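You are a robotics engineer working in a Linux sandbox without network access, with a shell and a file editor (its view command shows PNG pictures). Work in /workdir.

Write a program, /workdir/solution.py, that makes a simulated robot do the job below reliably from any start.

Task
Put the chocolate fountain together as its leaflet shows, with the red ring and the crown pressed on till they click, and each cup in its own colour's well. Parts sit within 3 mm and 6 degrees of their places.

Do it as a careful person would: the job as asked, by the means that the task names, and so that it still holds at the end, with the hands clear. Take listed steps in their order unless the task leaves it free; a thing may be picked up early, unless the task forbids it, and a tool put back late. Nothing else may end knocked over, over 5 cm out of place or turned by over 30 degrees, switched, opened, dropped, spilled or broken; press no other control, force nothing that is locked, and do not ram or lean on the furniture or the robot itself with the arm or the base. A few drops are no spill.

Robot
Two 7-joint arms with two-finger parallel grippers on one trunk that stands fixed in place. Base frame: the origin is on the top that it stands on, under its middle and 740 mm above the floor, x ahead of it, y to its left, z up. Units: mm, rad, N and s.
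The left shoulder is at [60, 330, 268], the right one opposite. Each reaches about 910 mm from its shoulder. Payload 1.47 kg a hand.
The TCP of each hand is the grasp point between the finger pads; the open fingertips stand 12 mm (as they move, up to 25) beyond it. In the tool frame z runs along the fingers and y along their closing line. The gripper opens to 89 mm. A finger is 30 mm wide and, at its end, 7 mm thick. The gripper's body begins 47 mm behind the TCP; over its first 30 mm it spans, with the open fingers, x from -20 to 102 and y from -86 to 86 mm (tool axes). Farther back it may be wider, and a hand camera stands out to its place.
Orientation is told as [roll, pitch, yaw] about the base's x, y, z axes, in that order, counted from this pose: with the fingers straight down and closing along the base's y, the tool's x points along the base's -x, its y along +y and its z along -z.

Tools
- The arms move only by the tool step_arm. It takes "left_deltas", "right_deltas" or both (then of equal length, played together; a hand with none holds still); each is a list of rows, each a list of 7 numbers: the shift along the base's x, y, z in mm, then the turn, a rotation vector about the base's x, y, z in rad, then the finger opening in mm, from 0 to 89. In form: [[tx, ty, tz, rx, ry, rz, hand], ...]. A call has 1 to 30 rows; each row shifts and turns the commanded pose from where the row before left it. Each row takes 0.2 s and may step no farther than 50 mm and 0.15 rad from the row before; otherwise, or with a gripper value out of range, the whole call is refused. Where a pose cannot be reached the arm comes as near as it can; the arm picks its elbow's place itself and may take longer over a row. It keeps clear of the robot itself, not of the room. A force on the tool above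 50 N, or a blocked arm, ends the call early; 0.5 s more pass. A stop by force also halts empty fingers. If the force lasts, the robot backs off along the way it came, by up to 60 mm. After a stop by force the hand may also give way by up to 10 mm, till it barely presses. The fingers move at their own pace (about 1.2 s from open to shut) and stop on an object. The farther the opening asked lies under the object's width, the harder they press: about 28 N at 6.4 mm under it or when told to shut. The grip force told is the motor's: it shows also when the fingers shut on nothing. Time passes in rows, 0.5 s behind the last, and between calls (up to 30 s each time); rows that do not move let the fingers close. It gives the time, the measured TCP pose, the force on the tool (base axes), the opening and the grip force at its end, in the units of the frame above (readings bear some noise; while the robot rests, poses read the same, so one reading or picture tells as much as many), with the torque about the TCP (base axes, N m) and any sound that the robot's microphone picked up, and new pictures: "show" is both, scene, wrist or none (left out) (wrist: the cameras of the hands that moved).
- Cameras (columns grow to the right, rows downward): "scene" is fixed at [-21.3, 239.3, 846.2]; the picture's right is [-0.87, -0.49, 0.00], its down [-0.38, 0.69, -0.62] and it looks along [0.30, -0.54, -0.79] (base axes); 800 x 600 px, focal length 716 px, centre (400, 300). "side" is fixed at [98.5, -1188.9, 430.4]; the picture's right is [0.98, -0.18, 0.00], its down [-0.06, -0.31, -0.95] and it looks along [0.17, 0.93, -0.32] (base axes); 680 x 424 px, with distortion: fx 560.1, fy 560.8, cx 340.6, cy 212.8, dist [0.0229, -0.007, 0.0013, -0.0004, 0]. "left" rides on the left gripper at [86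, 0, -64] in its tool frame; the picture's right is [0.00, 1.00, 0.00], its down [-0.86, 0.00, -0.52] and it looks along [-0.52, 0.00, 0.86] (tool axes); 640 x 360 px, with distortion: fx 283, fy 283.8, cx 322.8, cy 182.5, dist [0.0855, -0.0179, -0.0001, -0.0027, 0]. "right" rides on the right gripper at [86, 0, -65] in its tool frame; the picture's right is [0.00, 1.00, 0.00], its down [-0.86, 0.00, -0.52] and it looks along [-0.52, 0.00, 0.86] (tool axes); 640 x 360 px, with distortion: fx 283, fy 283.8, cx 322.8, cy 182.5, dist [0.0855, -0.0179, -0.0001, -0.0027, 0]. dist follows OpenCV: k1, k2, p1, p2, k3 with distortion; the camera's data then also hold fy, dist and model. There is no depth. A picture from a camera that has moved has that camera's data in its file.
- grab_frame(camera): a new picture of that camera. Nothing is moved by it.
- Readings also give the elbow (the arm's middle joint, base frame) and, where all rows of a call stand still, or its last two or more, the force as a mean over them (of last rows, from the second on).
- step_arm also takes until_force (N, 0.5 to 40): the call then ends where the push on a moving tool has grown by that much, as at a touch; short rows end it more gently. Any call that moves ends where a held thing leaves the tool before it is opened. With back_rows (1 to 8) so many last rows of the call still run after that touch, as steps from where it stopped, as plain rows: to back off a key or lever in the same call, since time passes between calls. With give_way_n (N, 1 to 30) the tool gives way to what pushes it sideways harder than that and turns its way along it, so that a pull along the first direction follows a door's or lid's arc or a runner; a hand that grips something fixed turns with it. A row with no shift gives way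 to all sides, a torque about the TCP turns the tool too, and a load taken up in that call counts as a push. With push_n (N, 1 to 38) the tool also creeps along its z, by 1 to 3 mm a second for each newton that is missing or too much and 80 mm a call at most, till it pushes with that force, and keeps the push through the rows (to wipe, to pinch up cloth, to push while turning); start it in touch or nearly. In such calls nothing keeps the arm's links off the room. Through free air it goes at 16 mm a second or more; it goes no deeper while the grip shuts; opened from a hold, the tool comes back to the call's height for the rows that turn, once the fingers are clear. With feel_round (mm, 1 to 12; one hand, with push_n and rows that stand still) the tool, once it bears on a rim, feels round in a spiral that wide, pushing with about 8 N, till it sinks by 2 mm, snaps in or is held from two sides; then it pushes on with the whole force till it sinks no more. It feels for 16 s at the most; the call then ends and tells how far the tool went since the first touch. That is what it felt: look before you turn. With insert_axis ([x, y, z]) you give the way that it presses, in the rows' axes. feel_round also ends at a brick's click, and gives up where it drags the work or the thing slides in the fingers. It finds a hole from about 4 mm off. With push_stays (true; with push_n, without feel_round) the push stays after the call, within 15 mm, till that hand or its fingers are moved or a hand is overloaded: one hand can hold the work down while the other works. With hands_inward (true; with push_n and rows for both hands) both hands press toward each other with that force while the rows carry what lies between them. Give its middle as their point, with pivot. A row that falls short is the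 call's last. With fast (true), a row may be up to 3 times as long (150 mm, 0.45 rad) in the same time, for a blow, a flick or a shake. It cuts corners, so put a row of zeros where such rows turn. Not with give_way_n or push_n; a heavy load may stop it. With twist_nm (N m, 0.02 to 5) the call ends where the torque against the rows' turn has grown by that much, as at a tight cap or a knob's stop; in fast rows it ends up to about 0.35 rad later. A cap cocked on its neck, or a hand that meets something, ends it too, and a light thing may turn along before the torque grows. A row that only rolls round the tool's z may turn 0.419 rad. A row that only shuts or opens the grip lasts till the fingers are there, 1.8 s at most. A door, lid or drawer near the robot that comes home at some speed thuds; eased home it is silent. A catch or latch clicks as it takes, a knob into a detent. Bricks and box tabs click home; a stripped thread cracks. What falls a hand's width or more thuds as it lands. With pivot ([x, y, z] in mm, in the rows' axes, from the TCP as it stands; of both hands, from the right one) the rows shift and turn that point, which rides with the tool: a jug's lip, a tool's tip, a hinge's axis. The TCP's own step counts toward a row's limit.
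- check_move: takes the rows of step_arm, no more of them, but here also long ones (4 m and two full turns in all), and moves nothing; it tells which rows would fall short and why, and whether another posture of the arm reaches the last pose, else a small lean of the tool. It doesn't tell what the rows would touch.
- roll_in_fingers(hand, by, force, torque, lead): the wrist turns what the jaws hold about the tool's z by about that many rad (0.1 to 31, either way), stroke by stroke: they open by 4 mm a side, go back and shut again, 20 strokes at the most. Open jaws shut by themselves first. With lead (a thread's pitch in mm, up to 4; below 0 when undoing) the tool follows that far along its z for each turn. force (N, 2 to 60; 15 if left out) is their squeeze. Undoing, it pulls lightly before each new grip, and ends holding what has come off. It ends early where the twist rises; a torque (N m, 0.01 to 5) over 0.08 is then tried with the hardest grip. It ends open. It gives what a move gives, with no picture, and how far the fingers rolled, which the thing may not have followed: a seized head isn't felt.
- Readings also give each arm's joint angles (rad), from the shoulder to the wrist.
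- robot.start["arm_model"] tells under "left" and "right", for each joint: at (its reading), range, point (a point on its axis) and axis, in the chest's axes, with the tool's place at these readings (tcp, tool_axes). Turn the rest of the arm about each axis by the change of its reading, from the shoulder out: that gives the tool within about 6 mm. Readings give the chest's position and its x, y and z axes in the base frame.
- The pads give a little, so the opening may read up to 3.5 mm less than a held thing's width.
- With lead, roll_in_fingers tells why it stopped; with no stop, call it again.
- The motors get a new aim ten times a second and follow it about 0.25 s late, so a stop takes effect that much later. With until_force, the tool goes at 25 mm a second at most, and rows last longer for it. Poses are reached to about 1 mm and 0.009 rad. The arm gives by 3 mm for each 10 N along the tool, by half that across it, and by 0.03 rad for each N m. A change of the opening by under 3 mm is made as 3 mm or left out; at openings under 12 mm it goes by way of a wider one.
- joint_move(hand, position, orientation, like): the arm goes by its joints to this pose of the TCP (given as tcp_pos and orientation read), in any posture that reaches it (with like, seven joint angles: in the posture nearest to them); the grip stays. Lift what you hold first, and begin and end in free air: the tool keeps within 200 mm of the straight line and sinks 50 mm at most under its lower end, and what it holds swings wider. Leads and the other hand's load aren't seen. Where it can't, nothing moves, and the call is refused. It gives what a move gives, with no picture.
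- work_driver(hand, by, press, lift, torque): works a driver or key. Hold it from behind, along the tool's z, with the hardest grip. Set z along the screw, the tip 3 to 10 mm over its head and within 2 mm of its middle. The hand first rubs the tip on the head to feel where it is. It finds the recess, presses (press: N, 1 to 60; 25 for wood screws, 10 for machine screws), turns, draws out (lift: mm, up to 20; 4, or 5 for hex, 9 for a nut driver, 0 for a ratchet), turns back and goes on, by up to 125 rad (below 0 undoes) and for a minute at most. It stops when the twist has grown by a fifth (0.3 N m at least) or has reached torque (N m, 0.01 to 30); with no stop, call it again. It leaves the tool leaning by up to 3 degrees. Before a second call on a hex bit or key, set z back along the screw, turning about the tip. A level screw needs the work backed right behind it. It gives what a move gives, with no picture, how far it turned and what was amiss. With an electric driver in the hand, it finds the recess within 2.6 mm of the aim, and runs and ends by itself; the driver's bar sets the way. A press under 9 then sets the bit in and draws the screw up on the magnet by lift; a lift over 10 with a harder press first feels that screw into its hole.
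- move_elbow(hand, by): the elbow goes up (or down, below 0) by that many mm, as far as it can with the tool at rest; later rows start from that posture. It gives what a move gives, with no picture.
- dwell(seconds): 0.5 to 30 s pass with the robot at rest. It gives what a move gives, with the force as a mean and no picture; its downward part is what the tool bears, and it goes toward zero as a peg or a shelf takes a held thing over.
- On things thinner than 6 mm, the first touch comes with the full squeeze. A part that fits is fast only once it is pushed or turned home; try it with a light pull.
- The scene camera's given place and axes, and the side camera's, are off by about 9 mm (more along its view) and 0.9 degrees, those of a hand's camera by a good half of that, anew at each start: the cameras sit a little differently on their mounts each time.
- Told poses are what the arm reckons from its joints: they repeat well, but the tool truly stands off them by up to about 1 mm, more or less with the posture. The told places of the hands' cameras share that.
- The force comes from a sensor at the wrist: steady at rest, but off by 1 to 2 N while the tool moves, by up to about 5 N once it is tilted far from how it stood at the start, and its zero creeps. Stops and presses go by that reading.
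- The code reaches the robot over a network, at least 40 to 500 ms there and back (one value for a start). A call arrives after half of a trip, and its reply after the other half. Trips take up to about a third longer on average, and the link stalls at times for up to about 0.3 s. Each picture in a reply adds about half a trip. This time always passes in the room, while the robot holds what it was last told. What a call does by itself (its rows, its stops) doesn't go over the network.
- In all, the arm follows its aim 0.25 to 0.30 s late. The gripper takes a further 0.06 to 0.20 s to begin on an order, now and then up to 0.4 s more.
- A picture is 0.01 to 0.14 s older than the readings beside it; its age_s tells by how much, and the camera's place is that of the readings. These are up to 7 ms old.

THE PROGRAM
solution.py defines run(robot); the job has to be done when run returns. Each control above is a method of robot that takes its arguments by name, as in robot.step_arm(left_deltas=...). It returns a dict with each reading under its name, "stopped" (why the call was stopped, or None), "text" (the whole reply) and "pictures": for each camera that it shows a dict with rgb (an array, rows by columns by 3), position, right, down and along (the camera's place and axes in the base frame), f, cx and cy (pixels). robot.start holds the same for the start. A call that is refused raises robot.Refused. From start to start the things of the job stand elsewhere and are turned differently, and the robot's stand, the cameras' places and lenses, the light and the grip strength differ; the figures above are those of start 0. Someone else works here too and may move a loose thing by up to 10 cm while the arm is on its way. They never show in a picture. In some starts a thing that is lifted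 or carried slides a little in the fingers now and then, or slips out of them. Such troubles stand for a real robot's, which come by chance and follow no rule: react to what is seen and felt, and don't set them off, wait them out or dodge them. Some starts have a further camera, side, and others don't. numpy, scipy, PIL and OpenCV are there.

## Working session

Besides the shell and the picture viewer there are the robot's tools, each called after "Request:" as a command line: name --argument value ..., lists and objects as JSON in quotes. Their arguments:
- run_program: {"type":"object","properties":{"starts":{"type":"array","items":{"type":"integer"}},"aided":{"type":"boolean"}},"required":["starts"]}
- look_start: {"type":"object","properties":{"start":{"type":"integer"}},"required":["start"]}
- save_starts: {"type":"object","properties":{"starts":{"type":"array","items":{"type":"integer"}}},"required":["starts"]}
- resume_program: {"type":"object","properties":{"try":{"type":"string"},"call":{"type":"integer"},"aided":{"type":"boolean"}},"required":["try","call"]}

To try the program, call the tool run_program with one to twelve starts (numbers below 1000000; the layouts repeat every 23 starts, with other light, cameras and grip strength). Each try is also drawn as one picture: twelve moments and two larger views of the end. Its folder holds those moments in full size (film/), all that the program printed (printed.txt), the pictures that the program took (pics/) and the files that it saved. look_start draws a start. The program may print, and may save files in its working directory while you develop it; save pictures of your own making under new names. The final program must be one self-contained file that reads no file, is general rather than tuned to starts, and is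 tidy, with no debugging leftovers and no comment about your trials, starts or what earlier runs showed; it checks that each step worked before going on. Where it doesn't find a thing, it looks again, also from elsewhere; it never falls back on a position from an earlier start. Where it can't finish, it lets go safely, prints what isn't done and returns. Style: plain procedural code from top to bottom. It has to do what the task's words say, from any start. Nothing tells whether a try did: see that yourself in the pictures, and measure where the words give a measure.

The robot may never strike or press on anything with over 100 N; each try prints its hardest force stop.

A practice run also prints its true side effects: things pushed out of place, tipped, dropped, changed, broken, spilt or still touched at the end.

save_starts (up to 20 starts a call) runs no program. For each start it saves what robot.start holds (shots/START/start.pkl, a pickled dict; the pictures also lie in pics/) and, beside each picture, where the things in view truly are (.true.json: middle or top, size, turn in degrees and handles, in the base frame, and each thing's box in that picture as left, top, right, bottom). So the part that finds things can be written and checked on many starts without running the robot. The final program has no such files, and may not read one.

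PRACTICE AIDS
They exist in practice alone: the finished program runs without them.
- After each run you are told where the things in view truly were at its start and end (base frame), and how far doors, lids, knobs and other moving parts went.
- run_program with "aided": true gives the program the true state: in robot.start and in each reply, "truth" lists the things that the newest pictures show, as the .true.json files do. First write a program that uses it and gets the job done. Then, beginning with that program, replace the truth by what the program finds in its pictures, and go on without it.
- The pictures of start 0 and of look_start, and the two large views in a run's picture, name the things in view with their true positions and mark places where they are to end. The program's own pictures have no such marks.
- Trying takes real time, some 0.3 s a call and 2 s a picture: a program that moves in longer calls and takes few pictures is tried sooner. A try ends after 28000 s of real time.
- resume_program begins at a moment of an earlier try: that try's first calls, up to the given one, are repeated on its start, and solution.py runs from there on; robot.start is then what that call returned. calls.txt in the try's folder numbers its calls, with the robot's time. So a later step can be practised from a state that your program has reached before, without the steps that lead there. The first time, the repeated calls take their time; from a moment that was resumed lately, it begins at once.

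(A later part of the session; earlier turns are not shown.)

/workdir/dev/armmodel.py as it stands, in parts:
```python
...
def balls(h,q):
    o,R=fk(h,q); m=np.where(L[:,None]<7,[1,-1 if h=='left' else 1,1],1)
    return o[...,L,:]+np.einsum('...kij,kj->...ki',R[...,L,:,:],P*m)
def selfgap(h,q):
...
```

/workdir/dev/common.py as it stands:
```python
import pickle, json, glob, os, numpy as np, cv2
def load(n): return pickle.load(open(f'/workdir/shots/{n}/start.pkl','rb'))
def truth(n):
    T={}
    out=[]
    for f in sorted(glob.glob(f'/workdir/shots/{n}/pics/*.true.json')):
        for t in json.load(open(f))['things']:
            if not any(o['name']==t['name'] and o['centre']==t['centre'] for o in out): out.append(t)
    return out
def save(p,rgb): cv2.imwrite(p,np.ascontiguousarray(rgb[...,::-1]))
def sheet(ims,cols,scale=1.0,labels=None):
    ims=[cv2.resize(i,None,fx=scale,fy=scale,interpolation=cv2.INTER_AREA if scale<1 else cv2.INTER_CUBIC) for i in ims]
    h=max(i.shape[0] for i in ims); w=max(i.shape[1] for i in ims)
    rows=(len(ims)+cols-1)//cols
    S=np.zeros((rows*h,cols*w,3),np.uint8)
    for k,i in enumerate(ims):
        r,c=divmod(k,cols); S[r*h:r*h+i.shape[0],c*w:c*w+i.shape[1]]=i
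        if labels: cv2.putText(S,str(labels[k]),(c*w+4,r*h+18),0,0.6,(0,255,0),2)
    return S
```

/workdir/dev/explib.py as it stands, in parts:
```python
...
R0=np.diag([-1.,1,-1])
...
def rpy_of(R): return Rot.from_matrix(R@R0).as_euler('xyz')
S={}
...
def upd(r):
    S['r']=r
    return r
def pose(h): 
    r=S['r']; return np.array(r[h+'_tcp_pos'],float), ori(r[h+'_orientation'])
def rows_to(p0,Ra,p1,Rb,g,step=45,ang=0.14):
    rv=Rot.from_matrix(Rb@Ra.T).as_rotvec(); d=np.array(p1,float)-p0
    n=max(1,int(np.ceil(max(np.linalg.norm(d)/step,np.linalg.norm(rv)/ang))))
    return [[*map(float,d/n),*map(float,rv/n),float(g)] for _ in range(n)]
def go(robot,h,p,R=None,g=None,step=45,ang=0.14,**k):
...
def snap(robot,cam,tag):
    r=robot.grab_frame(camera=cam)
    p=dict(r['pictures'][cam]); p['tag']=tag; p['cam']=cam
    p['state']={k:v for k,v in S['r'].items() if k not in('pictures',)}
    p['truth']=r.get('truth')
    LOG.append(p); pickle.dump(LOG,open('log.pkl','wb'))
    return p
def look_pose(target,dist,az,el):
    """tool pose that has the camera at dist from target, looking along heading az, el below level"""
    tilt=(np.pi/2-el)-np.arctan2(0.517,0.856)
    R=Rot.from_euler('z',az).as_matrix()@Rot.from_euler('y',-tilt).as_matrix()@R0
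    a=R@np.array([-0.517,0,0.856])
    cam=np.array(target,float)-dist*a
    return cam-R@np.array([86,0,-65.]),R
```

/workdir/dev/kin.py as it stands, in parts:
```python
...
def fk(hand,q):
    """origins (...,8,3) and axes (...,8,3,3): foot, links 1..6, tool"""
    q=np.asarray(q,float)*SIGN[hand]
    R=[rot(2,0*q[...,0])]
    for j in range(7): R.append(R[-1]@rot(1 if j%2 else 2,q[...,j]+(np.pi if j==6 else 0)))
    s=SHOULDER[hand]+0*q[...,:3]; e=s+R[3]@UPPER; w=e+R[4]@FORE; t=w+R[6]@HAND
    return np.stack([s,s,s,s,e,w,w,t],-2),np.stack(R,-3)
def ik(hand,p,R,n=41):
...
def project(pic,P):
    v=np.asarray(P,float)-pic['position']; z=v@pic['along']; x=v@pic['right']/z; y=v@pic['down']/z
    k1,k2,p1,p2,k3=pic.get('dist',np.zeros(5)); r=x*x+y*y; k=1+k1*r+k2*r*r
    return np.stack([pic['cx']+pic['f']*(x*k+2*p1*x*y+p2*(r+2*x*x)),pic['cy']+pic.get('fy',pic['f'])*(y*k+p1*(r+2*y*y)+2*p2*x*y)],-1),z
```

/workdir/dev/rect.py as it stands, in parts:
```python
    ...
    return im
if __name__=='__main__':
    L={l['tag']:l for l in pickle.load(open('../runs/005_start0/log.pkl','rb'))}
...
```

View /tmp/a.png

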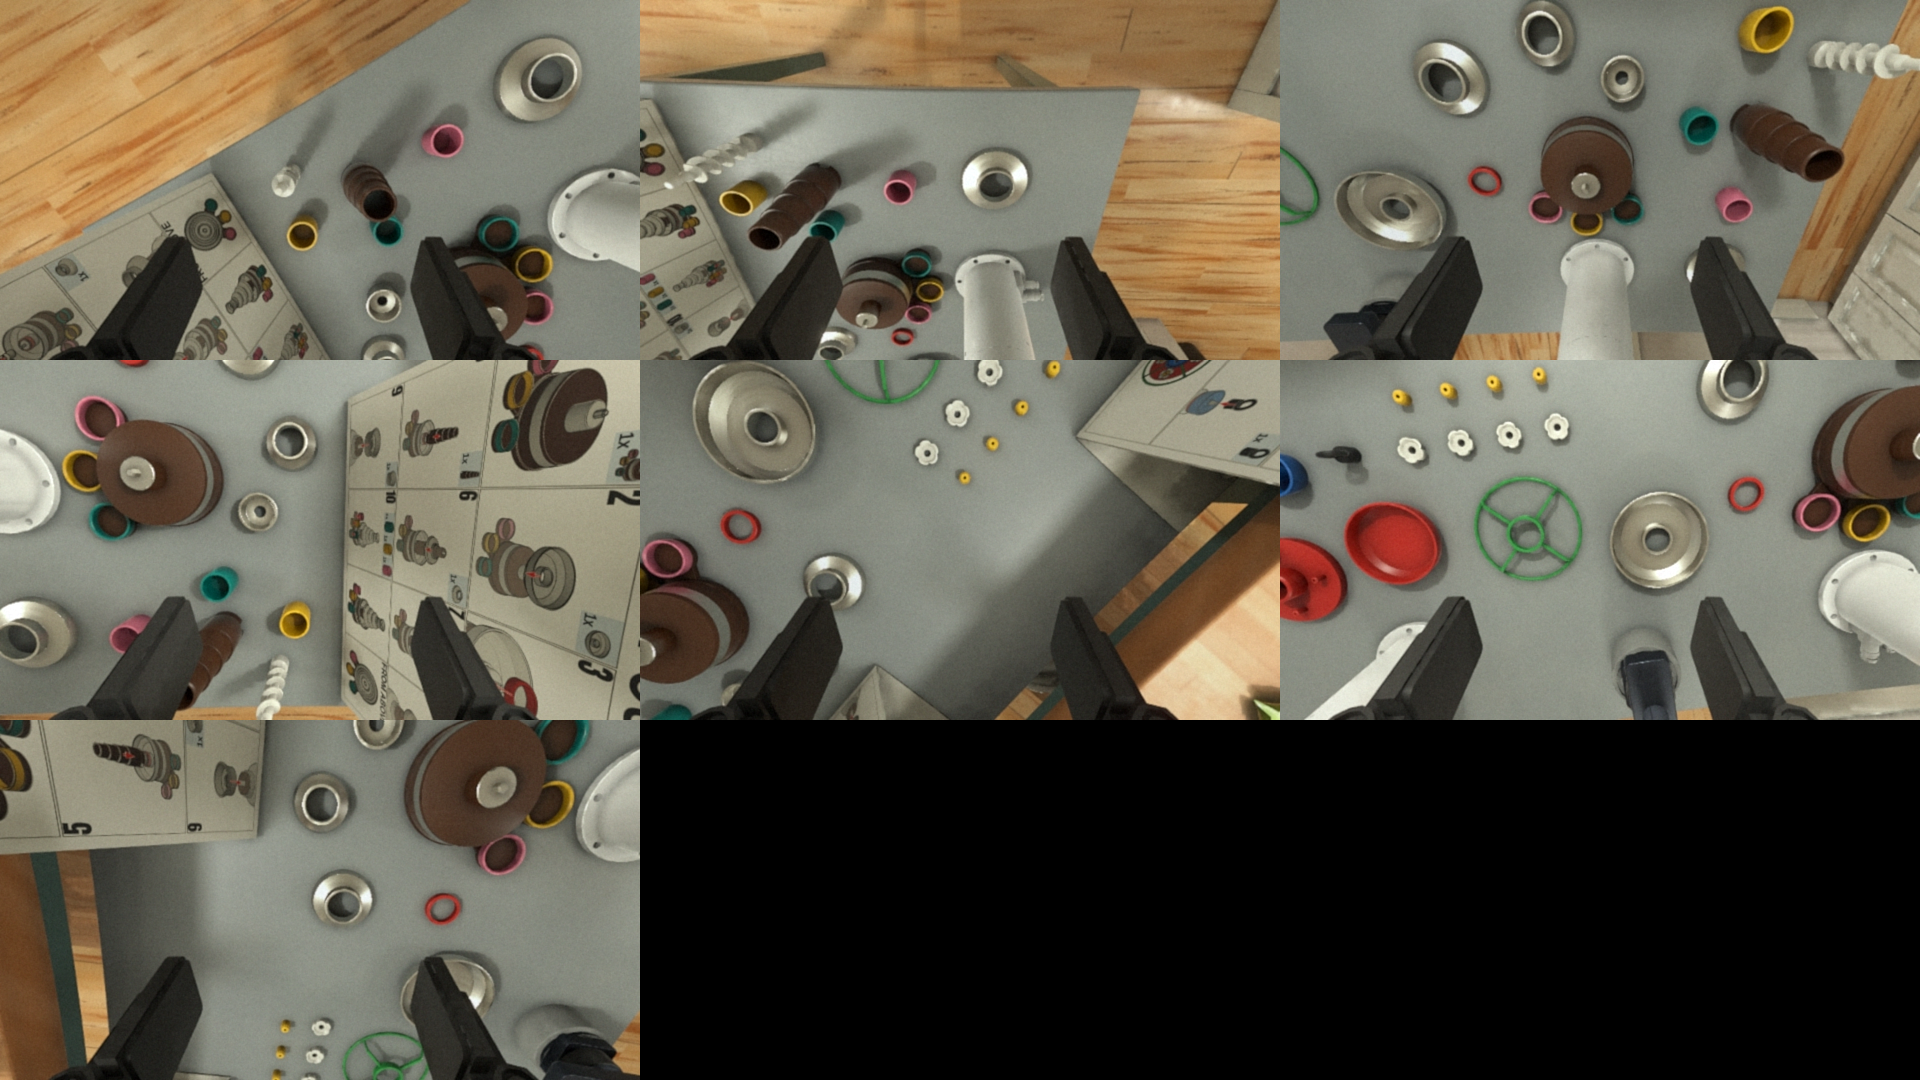

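```bash
cd /workdir/dev; cat > fitself.py <<'E'
from common import *; from kin import *
from scipy.optimize import least_squares
D=pickle.load(open('../runs/008_start15/self.pkl','rb'))
Q=np.array([d['q'] for d in D]); B=np.array([d['kind']=='in' and 'would meet' in d['text'] for d in D])
ARM=[(0,(0,0,-260),(0,0,-130),48),
(1,(0,0,-110),(0,0,0),50),(1,(0,0,-40),(0,30,0),50),
(2,(0,70,0),(0,70,100),42),(2,(0,60,105),(0,0,110),48),(2,(0,0,40),(0,0,170),44),
(3,(0,0,170),(52,5,293),46),
(4,(0,5,0),(0,-70,0),43),(4,(0,-65,0),(-70,-50,70),36),(4,(-77,0,90),(-77,0,170),42),
(5,(0,0,-170),(0,-55,-70),38),(5,(0,-55,-70),(0,-55,0),32),
(6,(0,-40,0),(0,5,0),38),(6,(0,0,0),(-76,0,0),38),(6,(-76,0,-10),(-76,0,80),40)]
def hand_balls(w):
    e=np.sqrt(55**2-(w/2-9)**2)-30; h=w/2
    half=[(x,h+3.5,e-z,3.5) for x in(-11.5,0,11.5) for z in(3.5,13,24,36)]+[(0,h+5.5,e-z,7) for z in(17,29,41)]
    half+=[(0,h+17,e-55,9),(0,h+31,e-72,12),(0,h+18,e-83,10)]+[(x,h+3,e-52,7) for x in(-8,8)]+[(x,39,-58,10) for x in(-9,9)]+[(0,28,-69,22),(0,22,-95,28),(0,13,-125,33)]
    b=np.array(half); 
    return np.vstack([b,b*[1,-1,1,1],[(0,0,-69,22),(-37,0,-88,21),(-37,0,-103,21),(92,0,-78,22),(70,0,-97,10),(52,0,-108,10),(0,0,-160,39)]])
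x0=np.array([[*a,*b,r] for l,a,b,r in ARM],float); links=[a[0] for a in ARM]
N=[int(np.linalg.norm(np.subtract(a,b))/28)+2 for l,a,b,r in ARM]
H=hand_balls(50)
L=np.r_[np.repeat(links,N),[7]*len(H)]
PAIR=(L[:,None]<=2)&(L[None]>=5)|(L[:,None]<=1)&(L[None]==4)|(L[:,None]==3)&(L[None]>=6)
I,J=np.nonzero(PAIR); o,R=fk('right',Q)
def gaps(x,arg=False):
    x=x.reshape(-1,7); S=np.vstack([np.c_[np.linspace(v[:3],v[3:6],n),[v[6]]*n] for v,n in zip(x,N)]+[H])
    c=o[:,L]+np.einsum('nkij,kj->nki',R[:,L],S[:,:3])
    g=np.linalg.norm(c[:,I]-c[:,J],axis=-1)-S[I,3]-S[J,3]
    return (g.min(1),g.argmin(1)) if arg else g.min(1)
g,k=gaps(x0,True); print(np.percentile(g[B],[0,5,25,50,75,95,100]).round(),g[~B].min())
free=np.ones_like(x0,bool); free[0,:2]=free[0,3:5]=False; free[:6,[0,3]]=False; free[6:10]=False
def f(p):
    x=x0.copy(); x[free]+=p; g=gaps(x)-15
    return np.r_[g[B],np.minimum(g[~B],0),p/3]
s=least_squares(f,np.zeros(free.sum()),loss='soft_l1',f_scale=2,max_nfev=25,diff_step=None)
x=x0.copy(); x[free]+=s.x; g,k=gaps(x,True); print(np.percentile(g[B],[0,5,25,50,75,95,100]).round(),g[~B].min())
for l,v in zip(links,x): print(l,v.round().tolist())
for n in np.nonzero(B&(abs(g-15)>5))[0]: print(round(g[n]),L[I[k[n]]],L[J[k[n]]],H[J[k[n]]-sum(N)].round() if L[J[k[n]]]==7 else '')
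E
time python3 fitself.py
```

```text
[ 7. 11. 16. 21. 26. 37. 43.] 11.485123904405881
[ 1.  6. 11. 15. 18. 23. 36.] 5.864515396242616
0 [0.0, 0.0, -264.0, 0.0, 0.0, -131.0, 54.0]
1 [0.0, 2.0, -107.0, 0.0, -14.0, 10.0, 54.0]
1 [0.0, 1.0, -41.0, 0.0, 32.0, 0.0, 49.0]
2 [0.0, 78.0, 6.0, 0.0, 82.0, 100.0, 52.0]
2 [0.0, 60.0, 105.0, 0.0, -0.0, 110.0, 48.0]
2 [0.0, -0.0, 40.0, 0.0, 0.0, 170.0, 44.0]
3 [0.0, 0.0, 170.0, 52.0, 5.0, 293.0, 46.0]
4 [0.0, 5.0, 0.0, 0.0, -70.0, 0.0, 43.0]
4 [0.0, -65.0, 0.0, -70.0, -50.0, 70.0, 36.0]
4 [-77.0, 0.0, 90.0, -77.0, 0.0, 170.0, 42.0]
5 [3.0, 2.0, -169.0, -2.0, -56.0, -70.0, 32.0]
5 [-2.0, -54.0, -70.0, -1.0, -55.0, 0.0, 29.0]
6 [0.0, -40.0, 0.0, 12.0, 4.0, -1.0, 42.0]
6 [-0.0, 0.0, 0.0, -74.0, -1.0, -0.0, 34.0]
6 [-73.0, 0.0, -9.0, -80.0, -2.0, 80.0, 34.0]
5 0 7 [ 92.   0. -78.  22.]
9 1 7 [ 92.   0. -78.  22.]
9 1 7 [ 92.   0. -78.  22.]
23 1 7 [  0.  56. -49.  12.]
22 1 7 [  0.  56. -49.  12.]
7 1 7 [ 92.   0. -78.  22.]
4 1 7 [ 92.   0. -78.  22.]
3 1 7 [ 92.   0. -78.  22.]
8 1 7 [ 92.   0. -78.  22.]
24 0 7 [  0.  56. -49.  12.]
27 0 7 [  0.  56. -49.  12.]
26 0 7 [  0. -56. -49.  12.]
29 0 7 [  0. -56. -49.  12.]
25 0 7 [  0. -56. -49.  12.]
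22 0 7 [ 12. -28.  19.   4.]
8 0 7 [ 92.   0. -78.  22.]
8 0 7 [ 92.   0. -78.  22.]
9 0 7 [ 92.   0. -78.  22.]
9 1 7 [ 92.   0. -78.  22.]
1 1 7 [ 92.   0. -78.  22.]
3 1 7 [ 92.   0. -78.  22.]
21 0 7 [12. 28. 19.  4.]
22 0 7 [12. 28. 19.  4.]
10 0 7 [ 92.   0. -78.  22.]
7 0 7 [ 92.   0. -78.  22.]
9 0 7 [ 92.   0. -78.  22.]
10 0 7 [ 92.   0. -78.  22.]
23 1 7 [ 92.   0. -78.  22.]
10 1 7 [ 92.   0. -78.  22.]
2 1 7 [ 92.   0. -78.  22.]
3 1 7 [ 92.   0. -78.  22.]
4 2 7 [ 92.   0. -78.  22.]
6 1 7 [ 92.   0. -78.  22.]
35 0 7 [  0. -56. -49.  12.]
36 0 7 [  0. -56. -49.  12.]
34 0 7 [  0. -56. -49.  12.]
8 0 7 [ 92.   0. -78.  22.]
21 0 7 [  0.  56. -49.  12.]
21 0 7 [  0.  56. -49.  12.]
21 0 7 [  0.  56. -49.  12.]
20 1 7 [-12.  28.  19.   4.]
9 0 7 [-37.   0. -88.  21.]
9 1 7 [ 92.   0. -78.  22.]
21 1 7 [  0. -56. -49.  12.]
9 0 7 [ 92.   0. -78.  22.]
9 0 7 [ 92.   0. -78.  22.]
9 0 7 [ 92.   0. -78.  22.]
9 1 7 [ -37.    0. -103.   21.]
28 1 5 
7 0 7 [-12. -28.  19.   4.]
7 0 7 [-12. -28.  19.   4.]
20 1 7 [-37.   0. -88.  21.]
8 1 7 [ 92.   0. -78.  22.]
7 1 7 [ 92.   0. -78.  22.]
9 1 7 [ 92.   0. -78.  22.]
21 1 7 [  0. -56. -49.  12.]
22 1 7 [  0. -56. -49.  12.]
21 1 7 [  0. -56. -49.  12.]
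21 1 7 [  0. -56. -49.  12.]
22 1 7 [  0. -56. -49.  12.]
9 1 5 
22 0 7 [  0.  56. -49.  12.]
20 0 7 [  0.  56. -49.  12.]
22 0 7 [  0.  56. -49.  12.]
real	0m39.160s
user	0m35.294s
sys	0m6.142s
```

```bash
cd /workdir/dev; python3 - <<'E'
s=open('fitself.py').read()
s=s[:s.index('for n in np.nonzero')]
for w,cam in ((89,'(89,0,-73,18)'),(50,'(89,0,-73,16)')):
    t=s.replace('hand_balls(50)','hand_balls(%d)'%w).replace('(92,0,-78,22)',cam).replace('max_nfev=25','max_nfev=10')
    exec(t,{})
E
```

```text
[-5.  1. 11. 17. 21. 29. 43.] 9.707442394604584
[-2.  4. 12. 15. 20. 25. 29.] 9.06282862122005
0 [0.0, 0.0, -261.0, 0.0, 0.0, -129.0, 49.0]
1 [0.0, 10.0, -111.0, 0.0, -12.0, -0.0, 48.0]
1 [0.0, 0.0, -42.0, 0.0, 27.0, 3.0, 44.0]
2 [0.0, 68.0, -6.0, 0.0, 72.0, 100.0, 47.0]
2 [0.0, 60.0, 105.0, 0.0, -8.0, 111.0, 54.0]
2 [0.0, 0.0, 40.0, 0.0, -0.0, 170.0, 44.0]
3 [0.0, 0.0, 170.0, 52.0, 5.0, 293.0, 46.0]
4 [0.0, 5.0, 0.0, 0.0, -70.0, 0.0, 43.0]
4 [0.0, -65.0, 0.0, -70.0, -50.0, 70.0, 36.0]
4 [-77.0, 0.0, 90.0, -77.0, 0.0, 170.0, 42.0]
5 [7.0, 7.0, -169.0, 2.0, -55.0, -70.0, 42.0]
5 [-0.0, -55.0, -70.0, 0.0, -55.0, 0.0, 32.0]
6 [-0.0, -40.0, 0.0, 0.0, 5.0, 0.0, 38.0]
6 [-0.0, 0.0, -0.0, -76.0, 0.0, -0.0, 38.0]
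6 [-79.0, -1.0, -9.0, -78.0, -0.0, 81.0, 43.0]
[12. 15. 20. 23. 27. 37. 43.] 19.21203709860805
[ 4.  8. 12. 15. 18. 22. 34.] 12.315468823048363
0 [0.0, 0.0, -261.0, 0.0, 0.0, -130.0, 56.0]
1 [0.0, 5.0, -108.0, 0.0, -10.0, 2.0, 57.0]
1 [0.0, -0.0, -40.0, 0.0, 31.0, -1.0, 52.0]
2 [0.0, 76.0, -0.0, 0.0, 74.0, 100.0, 53.0]
2 [0.0, 60.0, 105.0, 0.0, -0.0, 110.0, 48.0]
2 [0.0, -0.0, 40.0, 0.0, -0.0, 170.0, 44.0]
3 [0.0, 0.0, 170.0, 52.0, 5.0, 293.0, 46.0]
4 [0.0, 5.0, 0.0, 0.0, -70.0, 0.0, 43.0]
4 [0.0, -65.0, 0.0, -70.0, -50.0, 70.0, 36.0]
4 [-77.0, 0.0, 90.0, -77.0, 0.0, 170.0, 42.0]
5 [0.0, 0.0, -170.0, -1.0, -54.0, -70.0, 35.0]
5 [-0.0, -55.0, -70.0, 0.0, -55.0, -0.0, 32.0]
6 [-0.0, -40.0, 0.0, 5.0, 7.0, 1.0, 43.0]
6 [-0.0, -0.0, -0.0, -75.0, -0.0, -0.0, 36.0]
6 [-75.0, 0.0, -10.0, -75.0, 1.0, 80.0, 36.0]
```

```bash
cd /workdir/dev; cat > body.py <<'E'
import numpy as np
from kin import *
ARM=[(0,(0,0,-260),(0,0,-130),55),
(1,(0,5,-108),(0,-8,0),56),(1,(0,0,-40),(0,31,0),52),
(2,(0,76,0),(0,74,100),52),(2,(0,60,105),(0,0,110),48),(2,(0,0,40),(0,0,170),44),
(3,(0,0,170),(52,5,293),46),
(4,(0,5,0),(0,-70,0),43),(4,(0,-65,0),(-70,-50,70),36),(4,(-77,0,90),(-77,0,170),42),
(5,(0,0,-170),(0,-55,-70),38),(5,(0,-55,-70),(0,-55,0),32),
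(6,(0,-40,0),(5,7,0),42),(6,(0,0,0),(-76,0,0),38),(6,(-76,0,-10),(-76,0,80),39)]
def reach(w): return np.sqrt(55**2-(w/2-9)**2)-30
def hand_balls(w):
    e=reach(w); h=w/2
    half=[(x,h+3.5,e-z,3.5) for x in(-11.5,0,11.5) for z in(3.5,13,24,36)]+[(0,h+5.5,e-z,7) for z in(17,29,41)]
    half+=[(0,h+17,e-55,9),(0,h+31,e-72,13),(0,h+18,e-83,10)]+[(x,h+3,e-52,7) for x in(-8,8)]+[(x,39,-58,10) for x in(-9,9)]+[(0,28,-69,22),(0,22,-95,28),(0,13,-125,33)]
    b=np.array(half)
    return np.vstack([b,b*[1,-1,1,1],[(0,0,-69,22),(-37,0,-88,20),(-37,0,-103,20),(89,0,-73,17),(70,0,-97,10),(52,0,-108,10),(0,0,-160,39)]])
AB=np.array([(l,*p,r) for l,a,b,r in ARM for p in np.linspace(a,b,int(np.linalg.norm(np.subtract(a,b))/32)+2)])
L=np.r_[AB[:,0].astype(int),[7]*len(hand_balls(50))]
PAIR=(L[:,None]<=2)&(L[None]>=5)|(L[:,None]<=1)&(L[None]==4)|(L[:,None]==3)&(L[None]>=6)
I,J=np.nonzero(PAIR)
def balls(h,q,w=89):
    o,R=fk(h,q); S=np.vstack([AB[:,1:]*[1,-1 if h=='left' else 1,1,1],hand_balls(w)])
    return o[...,L,:]+np.einsum('...kij,kj->...ki',R[...,L,:,:],S[:,:3]),S[:,3]
def selfgap(h,q,w=89):
    c,r=balls(h,q,w); return (np.linalg.norm(c[...,I,:]-c[...,J,:],axis=-1)-r[I]-r[J]).min(-1)
def cylgap(c,r,cyl):
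    cyl=np.array(cyl,float) # x,y,r,z0,z1
    a=np.linalg.norm(c[...,None,:2]-cyl[:,:2],axis=-1)-cyl[:,2]; b=np.maximum(c[...,None,2]-cyl[:,4],cyl[:,3]-c[...,None,2])
    return (np.hypot(np.maximum(a,0),np.maximum(b,0))+np.minimum(np.maximum(a,b),0)-r[:,None]).min((-1,-2))
E
cat > ../solution.py <<'E'
import sys; sys.path.insert(0,'/workdir/dev')
from explib import *
from body import *
def run(robot):
    upd(robot.start); d=np.radians
    p,_=pose('left')
    upd(robot.step_arm(left_deltas=rows_to(p,R0,[300,430,380],R0,89)))
    T={'base':(264,-317,65,87),'bowl':(191,-45,66,28),'auger':(395,-586,13,122),'tower':(317,-531,27,136),'large':(64,-532,52,27),'medium':(366,-158,43,27),'small':(416,-273,35,27),'cup':(201,-528,20,34),'cup2':(420,-509,20,34),'cup3':(318,-458,20,34),'ring':(231,-170,22,10),'crown':(373,-360,25,24),'well':(185,-315,40,20)}
    cyl=[(x,y,r,0,h) for x,y,r,h in T.values()]+[(-20,0,70,0,600)]
    def jm(q):
        o,R=fk('right',q)
        try: upd(robot.joint_move(hand='right',position=o[7].tolist(),orientation=rpy_of(R[7]).tolist(),like=q.tolist())); return True
        except robot.Refused as e: print(e)
    for name in ('base','well','bowl','ring','medium','small','crown','cup','tower','auger','large'):
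        x,y,r,h=T[name]; cands=[]
        for el in (88,60,35):
            for az in range(0,360,30):
                dist=165+(45 if name in('base','bowl','well') else 20 if h>100 else 0)
                p,R=look_pose([x,y,h*0.6],dist,d(az),d(el))
                best=None
                for pp in (p,p+[0,0,25]):
                    Q=ik('right',pp,R,61)
                    if not len(Q): continue
                    c,rr=balls('right',Q); c,rr=c[:,L>1],rr[L>1]
                    leaf=(((487-c[...,0])*0.85+c[...,2]*0.53)-rr).min(1)
                    ok=(selfgap('right',Q)>28)&(cylgap(c,rr,cyl)>10)&(leaf>15)&((c[...,2]-rr).min(1)>12)&(abs(Q[:,1])<1.5)&(Q[:,3]<2.95)&(abs(Q[:,2])<1.3)&(abs(Q[:,4])<1.6)&(abs(Q[:,0])<2.3)&(abs(Q[:,6])<2.7)
                    if ok.any():
                        Q=Q[ok]; best=(el,az,pp,R,Q[(abs(Q[:,2])+abs(Q[:,4])).argmin()]); break
                if best: cands.append(best)
        chosen=[]
        for el,n in ((88,2),(60,2),(35,2)):
            for k in range(n):
                c=[b for b in cands if b[0]==el and not any(b is o for o in chosen)]
                if c: chosen.append(max(c,key=lambda b:min([abs((b[1]-o[1]+180)%360-180) for o in chosen]+[999])))
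        print(name,[b[:2] for b in chosen])
        for el,az,p,R,q in chosen:
            up=np.array([p[0],p[1],max(270,p[2])]); Q=ik('right',up,R,121)
            if not len(Q) or not jm(Q[abs(Q-q).sum(1).argmin()]): continue
            go(robot,'right',p,R); snap(robot,'right',name); go(robot,'right',up,R)
E
```

```text
(no output)
```

Request:
run_program --starts '[100]' --aided true

```text
start 100: the program ran to its end; ended at 440 s after 249 calls; force stops 0; side effects: none; picture: runs/010_start100/film.png
truly, at the start (base frame, mm): fountain base middle [235.0, -316.0, 44.0], turned -92.0 degrees; fountain bowl middle [191.0, -45.0, 14.0], turned -177.0 degrees; fountain auger middle [395.0, -586.0, 61.0], turned -97.0 degrees; fountain tower middle [317.0, -531.0, 68.0], turned -5.0 degrees; large fountain tier middle [64.0, -532.0, 14.0], turned -169.0 degrees; medium fountain tier middle [366.0, -158.0, 14.0], turned -73.0 degrees; small fountain tier middle [416.0, -273.0, 14.0], turned -92.0 degrees; topping cup middle [201.0, -528.0, 17.0], turned -35.0 degrees; topping cup middle [420.0, -509.0, 17.0], turned 52.0 degrees; topping cup middle [318.0, -458.0, 17.0], turned -84.0 degrees; sealing ring middle [231.0, -170.0, 5.0], turned -175.0 degrees; fountain crown middle [373.0, -360.0, 12.0], turned -99.0 degrees; lid middle [720.0, -20.0, 354.0], turned 170.0 degrees; salad oil bottle middle [720.0, -20.0, 259.0], turned 170.0 degrees; spinner crank middle [714.0, -200.0, 288.0], turned to 0.0 degrees (shut 0.0, open 360.0); bee guard middle [412.0, 70.0, 7.0], turned -90.0 degrees
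truly, at the end (base frame, mm): fountain base middle [235.0, -316.0, 44.0], turned -92.0 degrees; fountain bowl middle [191.0, -45.0, 14.0], turned -177.0 degrees; fountain auger middle [395.0, -586.0, 61.0], turned -97.0 degrees; fountain tower middle [317.0, -531.0, 68.0], turned -5.0 degrees; large fountain tier middle [64.0, -532.0, 14.0], turned -169.0 degrees; medium fountain tier middle [366.0, -158.0, 14.0], turned -73.0 degrees; small fountain tier middle [416.0, -273.0, 14.0], turned -92.0 degrees; topping cup middle [201.0, -528.0, 17.0], turned -35.0 degrees; topping cup middle [420.0, -509.0, 17.0], turned 52.0 degrees; topping cup middle [318.0, -458.0, 17.0], turned -84.0 degrees; sealing ring middle [231.0, -170.0, 5.0], turned -175.0 degrees; fountain crown middle [373.0, -360.0, 12.0], turned -99.0 degrees; ant moat middle [350.0, 405.0, 11.0], turned -90.0 degrees; feeder basin middle [245.0, 300.0, 12.0], turned -90.0 degrees; feeder leaflet middle [584.0, 410.0, 133.0], turned -90.0 degrees; feeder flower middle [355.0, 244.0, 5.0], turned -90.0 degrees
truly, parts that move: spinner crank turns from 0 (shut) to 360 (open) degrees: 0 at the start, 0 to 0 on the way, 0 at the end
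 -1.7] w 88.7 0.1
go right [ 395.  -593.8  166.7] err [0.2 0.  0.3] 0.005 t 393.6 q [-1.091, -0.086, 0.426, 2.316, 0.021, 0.887, 0.89] F [-0.5, -0.7, -0.7] w 88.7 0.1
go right [ 395.  -593.8  270. ] err [-0.1  0.2  1. ] 0.002 t 395.2 q [-1.07, -0.194, 0.38, 2.112, 0.063, 1.197, 0.852] F [-0.1, -0.3, -0.1] w 88.7 0.0
go right [ 395.  -578.2  166.7] err [-0.6 -0.  -0.5] 0.002 t 400.7 q [-0.81, -0.091, 0.162, 2.325, 0.038, 0.918, -2.241] F [-0.4, -0.2, -0.8] w 88.7 0.1
go right [ 395.  -578.2  270. ] err [-0.2  0.1  0.2] 0.008 t 402.2 q [-0.792, -0.194, 0.136, 2.122, 0.042, 1.225, -2.25] F [-0.8, -0.6, -1.3] w 88.7 0.1
go right [ 354.6 -609.3  154.7] err [-0.8  0.1  0.4] 0.007 t 408.4 q [-1.098, -0.127, 0.152, 2.443, 0.586, 0.876, 1.274] F [0.2, -0.2, -0.9] w 88.7 0.1
go right [ 354.6 -609.3  270. ] err [0.1 0.3 0. ] 0.007 t 409.9 q [-1.103, -0.286, 0.119, 2.26, 0.483, 1.18, 1.443] F [-0.5, 0.2, -1.5] w 88.7 0.1
go right [ 371.7 -626.4  154.7] err [-0.5 -0.1  0.7] 0.007 t 412.4 q [-1.016, 0.079, 0.075, 2.176, 0.426, 1.098, 0.922] F [0.0, -0.6, -0.9] w 88.7 0.1
go right [ 371.7 -626.4  270. ] err [ 0.5  0.5 -0.7] 0.005 t 413.9 q [-1.005, -0.033, 0.049, 1.974, 0.379, 1.4, 1.037] F [-0.4, -0.7, -1.2] w 88.7 0.1
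large [(88, 0), (88, 180), (35, 90), (35, 30)]
go right [ 101.7 -532.    82.5] err [0.8 0.5 0.2] 0.004 t 418.4 q [-1.168, -0.45, 0.223, 2.943, -0.391, 0.974, 2.433] F [0.1, -0.6, -0.8] w 88.7 0.0
go right [ 101.7 -532.   270. ] err [-1.  0.  0.] 0.005 t 420.3 q [-1.119, -0.778, 0.169, 2.583, -0.305, 1.611, 2.157] F [-0.7, -0.4, -0.7] w 88.7 0.2
go right [  26.3 -532.    82.5] err [-0.5  0.6  0. ] 0.005 t 426.9 q [-1.169, -0.946, -1.237, 2.948, -0.513, 1.012, -1.712] F [-0.6, -0.8, -0.8] w 88.7 0.1
go right [  26.3 -532.   270. ] err [ 0.7 -0.5 -0.1] 0.003 t 428.7 q [-1.147, -1.173, -0.731, 2.611, -0.159, 1.541, -1.496] F [-0.4, -0.9, -0.8] w 88.7 0.1
go right [  64.  -562.2   86.2] err [ 0.2  0.6 -0. ] 0.001 t 433.1 q [-1.492, -0.208, -0.066, 2.688, -0.009, 1.079, 0.021] F [-0.2, -0.9, -0.8] w 88.7 0.0
go right [  64.  -562.2  270. ] err [-0.3  0.1  0.3] 0.001 t 435.1 q [-1.541, -0.478, -0.016, 2.344, -0.002, 1.689, 0.016] F [-0.4, -1.0, -0.8] w 88.7 0.0
go right [  37.8 -547.1   86.2] err [ 0.1 -0.2  0.2] 0.003 t 438.3 q [-1.861, -0.358, -0.058, 2.836, 0.293, 1.011, 0.506] F [-0.5, -0.7, -0.5] w 88.7 0.1
go right [  37.8 -547.1  270. ] err [-0.  -0.6 -0.1] 0.004 t 440.1 q [-1.876, -0.649, -0.066, 2.48, 0.223, 1.63, 0.672] F [-0.1, -0.6, -0.5] w 88.7 0.0
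```

```bash
cd /workdir/dev
cat > meas.py <<'E'
from common import *; from kin import *; from explib import ori
from scipy.optimize import least_squares
from scipy.ndimage import map_coordinates
from scipy.spatial.transform import Rotation as Rot
LOG=pickle.load(open('../runs/010_start100/log.pkl','rb'))+pickle.load(open('../runs/009_start100/log.pkl','rb'))
XY={'base':(264,-317),'bowl':(191,-45),'auger':(395,-586),'tower':(317,-531),'large':(64,-532),'medium':(366,-158),'small':(416,-273),'cup':(201,-528),'cup2':(420,-509),'cup3':(318,-458),'ring':(231,-170),'crown':(373,-360)}
def corr(pic,k):
    A=np.stack([pic['right'],pic['down'],pic['along']],1); B=A@Rot.from_rotvec(k[3:6]/200).as_matrix()
    return dict(pic,position=pic['position']+A@k[:3],right=B[:,0],down=B[:,1],along=B[:,2])
for l in LOG:
    g=cv2.GaussianBlur(np.log(l['rgb'].astype('f4')+20),(0,0),0.7)
    l['gx']=cv2.Sobel(g,-1,1,0)/8; l['gy']=cv2.Sobel(g,-1,0,1)/8
def strength(l,uv,n):
    sh=uv.shape[:-1]; m=uv.reshape(1,-1,2).astype('f4') if uv[...,0].size<30000 else uv.reshape(sh[0],-1,2).astype('f4')
    gx=cv2.remap(l['gx'],m,None,cv2.INTER_CUBIC).reshape(*sh,3); gy=cv2.remap(l['gy'],m,None,cv2.INTER_CUBIC).reshape(*sh,3)
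    return np.linalg.norm(gx*n[...,:1]+gy*n[...,1:],axis=-1)
th=np.linspace(0,2*np.pi,48,endpoint=False)
def circ(c,xy,r,z):
    r=np.asarray(r,float)[...,None]; z=np.asarray(z,float)[...,None]
    f=lambda t:project(c,np.stack([xy[0]+r*np.cos(t),xy[1]+r*np.sin(t),z+0*r*t],-1))[0]
    a=f(th); d=f(th+.01)-a; n=d[...,::-1]*[1,-1]; return a,n/np.linalg.norm(n,axis=-1,keepdims=True)
C={'cup':[(20,34),(17,34)],'cup2':[(20,34),(17,34)],'cup3':[(20,34),(17,34)],'small':[(22,27),(19,27)],'medium':[(25,27),(22,27)],'large':[(28,27),(25,27)],'bowl':[(66,28)],'tower':[(18,136)],'crown':[(25,24)],'base':[(14.5,77)]}
def centres(k,XY,span):
    obs=[]
    for i,l in enumerate(LOG):
        c=corr(l,k)
        for n,cs in C.items():
            uv,z=project(c,[*XY[n],cs[0][1]]); m=cs[0][0]*283/z+8
            if z<50 or z>330 or not(m<uv[0]<640-m and m<uv[1]<360-m) or (uv[1]+m>238 and abs(abs(uv[0]-322)-150)<60+m): continue
            a,nn=circ(c,XY[n],*np.array(cs).T); a=a.reshape(-1,2); nn=nn.reshape(-1,2); d=np.zeros(2)
            for sp,st in ((span,0.5),(0.6,0.1)):
                g=np.arange(-sp,sp+.01,st); D=np.stack(np.meshgrid(g,g),-1).reshape(-1,2)+d
                s=np.sqrt(strength(l,a+D[:,None],nn)).mean(1); d=D[s.argmax()]
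            if s.max()>0.28: obs.append((i,n,uv+d))
    return obs
if __name__=='__main__':
    k=np.zeros(6); names=list(C)
    for span in (14,3,2):
        obs=centres(k,XY,span)
        def f(x):
            return np.concatenate([project(corr(LOG[i],x),[*x[6+2*names.index(n):8+2*names.index(n)],C[n][0][1]])[0]-uv for i,n,uv in obs])
        s=least_squares(f,np.r_[k,np.ravel([XY[n] for n in names])],loss='cauchy',f_scale=0.7); k=s.x[:6]
        for j,n in enumerate(names): XY[n]=s.x[6+2*j:8+2*j]
        print(len(obs),k.round(2),np.percentile(abs(s.fun),[50,80,95]).round(2))
    print({n:np.round(v,1).tolist() for n,v in XY.items()})
    pickle.dump((k,XY),open('cal100.pkl','wb'))
    ims=[]
    for n,rm,zm in (('base',70,95),('bowl',70,35),('large',57,35),('medium',50,35),('small',40,35),('crown',32,35),('ring',28,35),('cup',26,40),('tower',32,145),('auger',20,130)):
        r,z=np.meshgrid(np.arange(2,rm,0.25),np.arange(zm,-3,-0.25)); H=np.zeros(r.shape); V=[l for l in LOG if l['tag']==n or n=='base' and l['tag']=='well']
        for l in V:
            a,nn=circ(corr(l,k),XY[n],r,z); H+=np.sqrt(strength(l,a,nn)).mean(-1)/len(V)
        H=H-cv2.GaussianBlur(H,(0,0),8); pk=(H==cv2.dilate(H,np.ones((9,7))))&(H>0.3*H.max())
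        print(n,len(V),[(float(r[i,j]),float(z[i,j]),round(float(H[i,j]*100))) for i,j in sorted(zip(*np.nonzero(pk)),key=lambda t:-H[t])[:14]])
E
time python3 meas.py
```

```text
98 [ 7.01  1.67 -7.48 -0.86  0.35 -0.2 ] [0.82 3.34 6.39]
98 [ 6.03  1.16 -8.36 -1.05  1.19 -0.97] [0.4  1.45 3.55]
99 [ 5.78  1.29 -8.23 -0.89  1.38 -0.87] [0.37 1.15 2.36]
{'base': [262.5, -316.2], 'bowl': [-1122.1, -375.6], 'auger': [395, -586], 'tower': [315.6, -535.9], 'large': [61.7, -532.7], 'medium': [366.0, -158.3], 'small': [415.2, -274.3], 'cup': [200.7, -528.6], 'cup2': [419.9, -510.5], 'cup3': [318.0, -458.8], 'ring': [231, -170], 'crown': [373.2, -360.9]}
base 10 [(17.0, 76.25, 9), (58.75, 49.25, 7), (2.0, 63.25, 6), (60.5, 46.75, 5), (2.75, 85.25, 5), (2.0, 36.5, 4), (3.75, 72.0, 4), (3.5, 76.75, 3), (19.5, 52.75, 3), (16.75, 52.75, 3), (18.5, 51.0, 3), (62.25, 31.5, 3)]
bowl 6 [(2.0, 35.0, 1), (2.0, 25.5, 1), (2.0, 22.0, 0), (2.0, 0.5, 0), (2.0, 3.5, 0), (10.5, 28.5, 0), (5.75, 0.25, 0)]
large 4 [(23.0, 27.0, 14), (24.75, 12.25, 10), (2.0, 27.75, 9), (2.25, 7.75, 9), (25.5, 26.0, 8), (25.0, 28.25, 8), (2.0, 10.0, 7), (14.0, 19.5, 6), (23.5, 24.0, 6), (48.25, 9.25, 6), (51.5, -2.75, 5), (26.0, -2.0, 5), (22.5, 30.25, 5), (16.5, 18.0, 5)]
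medium 6 [(20.75, 27.0, 27), (39.0, 9.25, 15), (21.25, 12.25, 13), (24.25, 26.75, 11)]
small 6 [(17.75, 27.25, 26), (21.5, 27.25, 12), (18.0, 12.75, 11), (19.5, 10.5, 10), (31.0, 9.25, 10), (22.5, 17.25, 8)]
crown 6 [(7.5, 12.75, 30), (24.75, 24.25, 20), (21.75, 24.0, 14), (7.5, 18.5, 13), (8.0, 2.75, 12), (7.25, 22.0, 12), (7.25, 25.25, 11), (6.75, 34.75, 11), (6.75, 32.25, 9)]
ring 6 [(17.0, 9.25, 9), (22.0, 8.75, 8), (22.5, 1.25, 5), (17.5, 1.0, 5), (20.0, -1.5, 4)]
cup 6 [(16.75, 34.0, 26), (20.25, 34.0, 10)]
tower 6 [(2.0, 141.25, 12), (13.0, 137.25, 10), (2.0, 132.25, 7), (17.75, 135.5, 6), (5.0, 133.75, 5), (15.75, 136.25, 5), (12.0, 127.75, 5), (5.0, 140.0, 5), (5.0, 142.75, 4), (6.0, 130.0, 4), (7.25, 139.5, 4), (20.5, 134.25, 4), (2.25, 100.5, 4), (18.75, 127.75, 4)]
auger 6 [(4.25, 121.0, 8), (12.5, 87.5, 6), (12.0, 91.0, 6), (5.0, 117.75, 5), (12.75, 73.25, 5), (11.0, 104.0, 4), (13.25, 67.75, 4), (13.75, 57.5, 4), (5.75, 81.0, 4), (5.25, 94.75, 4), (10.25, 111.25, 4), (8.75, 123.5, 4), (5.25, 37.0, 3), (10.75, 108.75, 3)]
real	0m32.498s
user	0m31.665s
sys	0m4.512s
```

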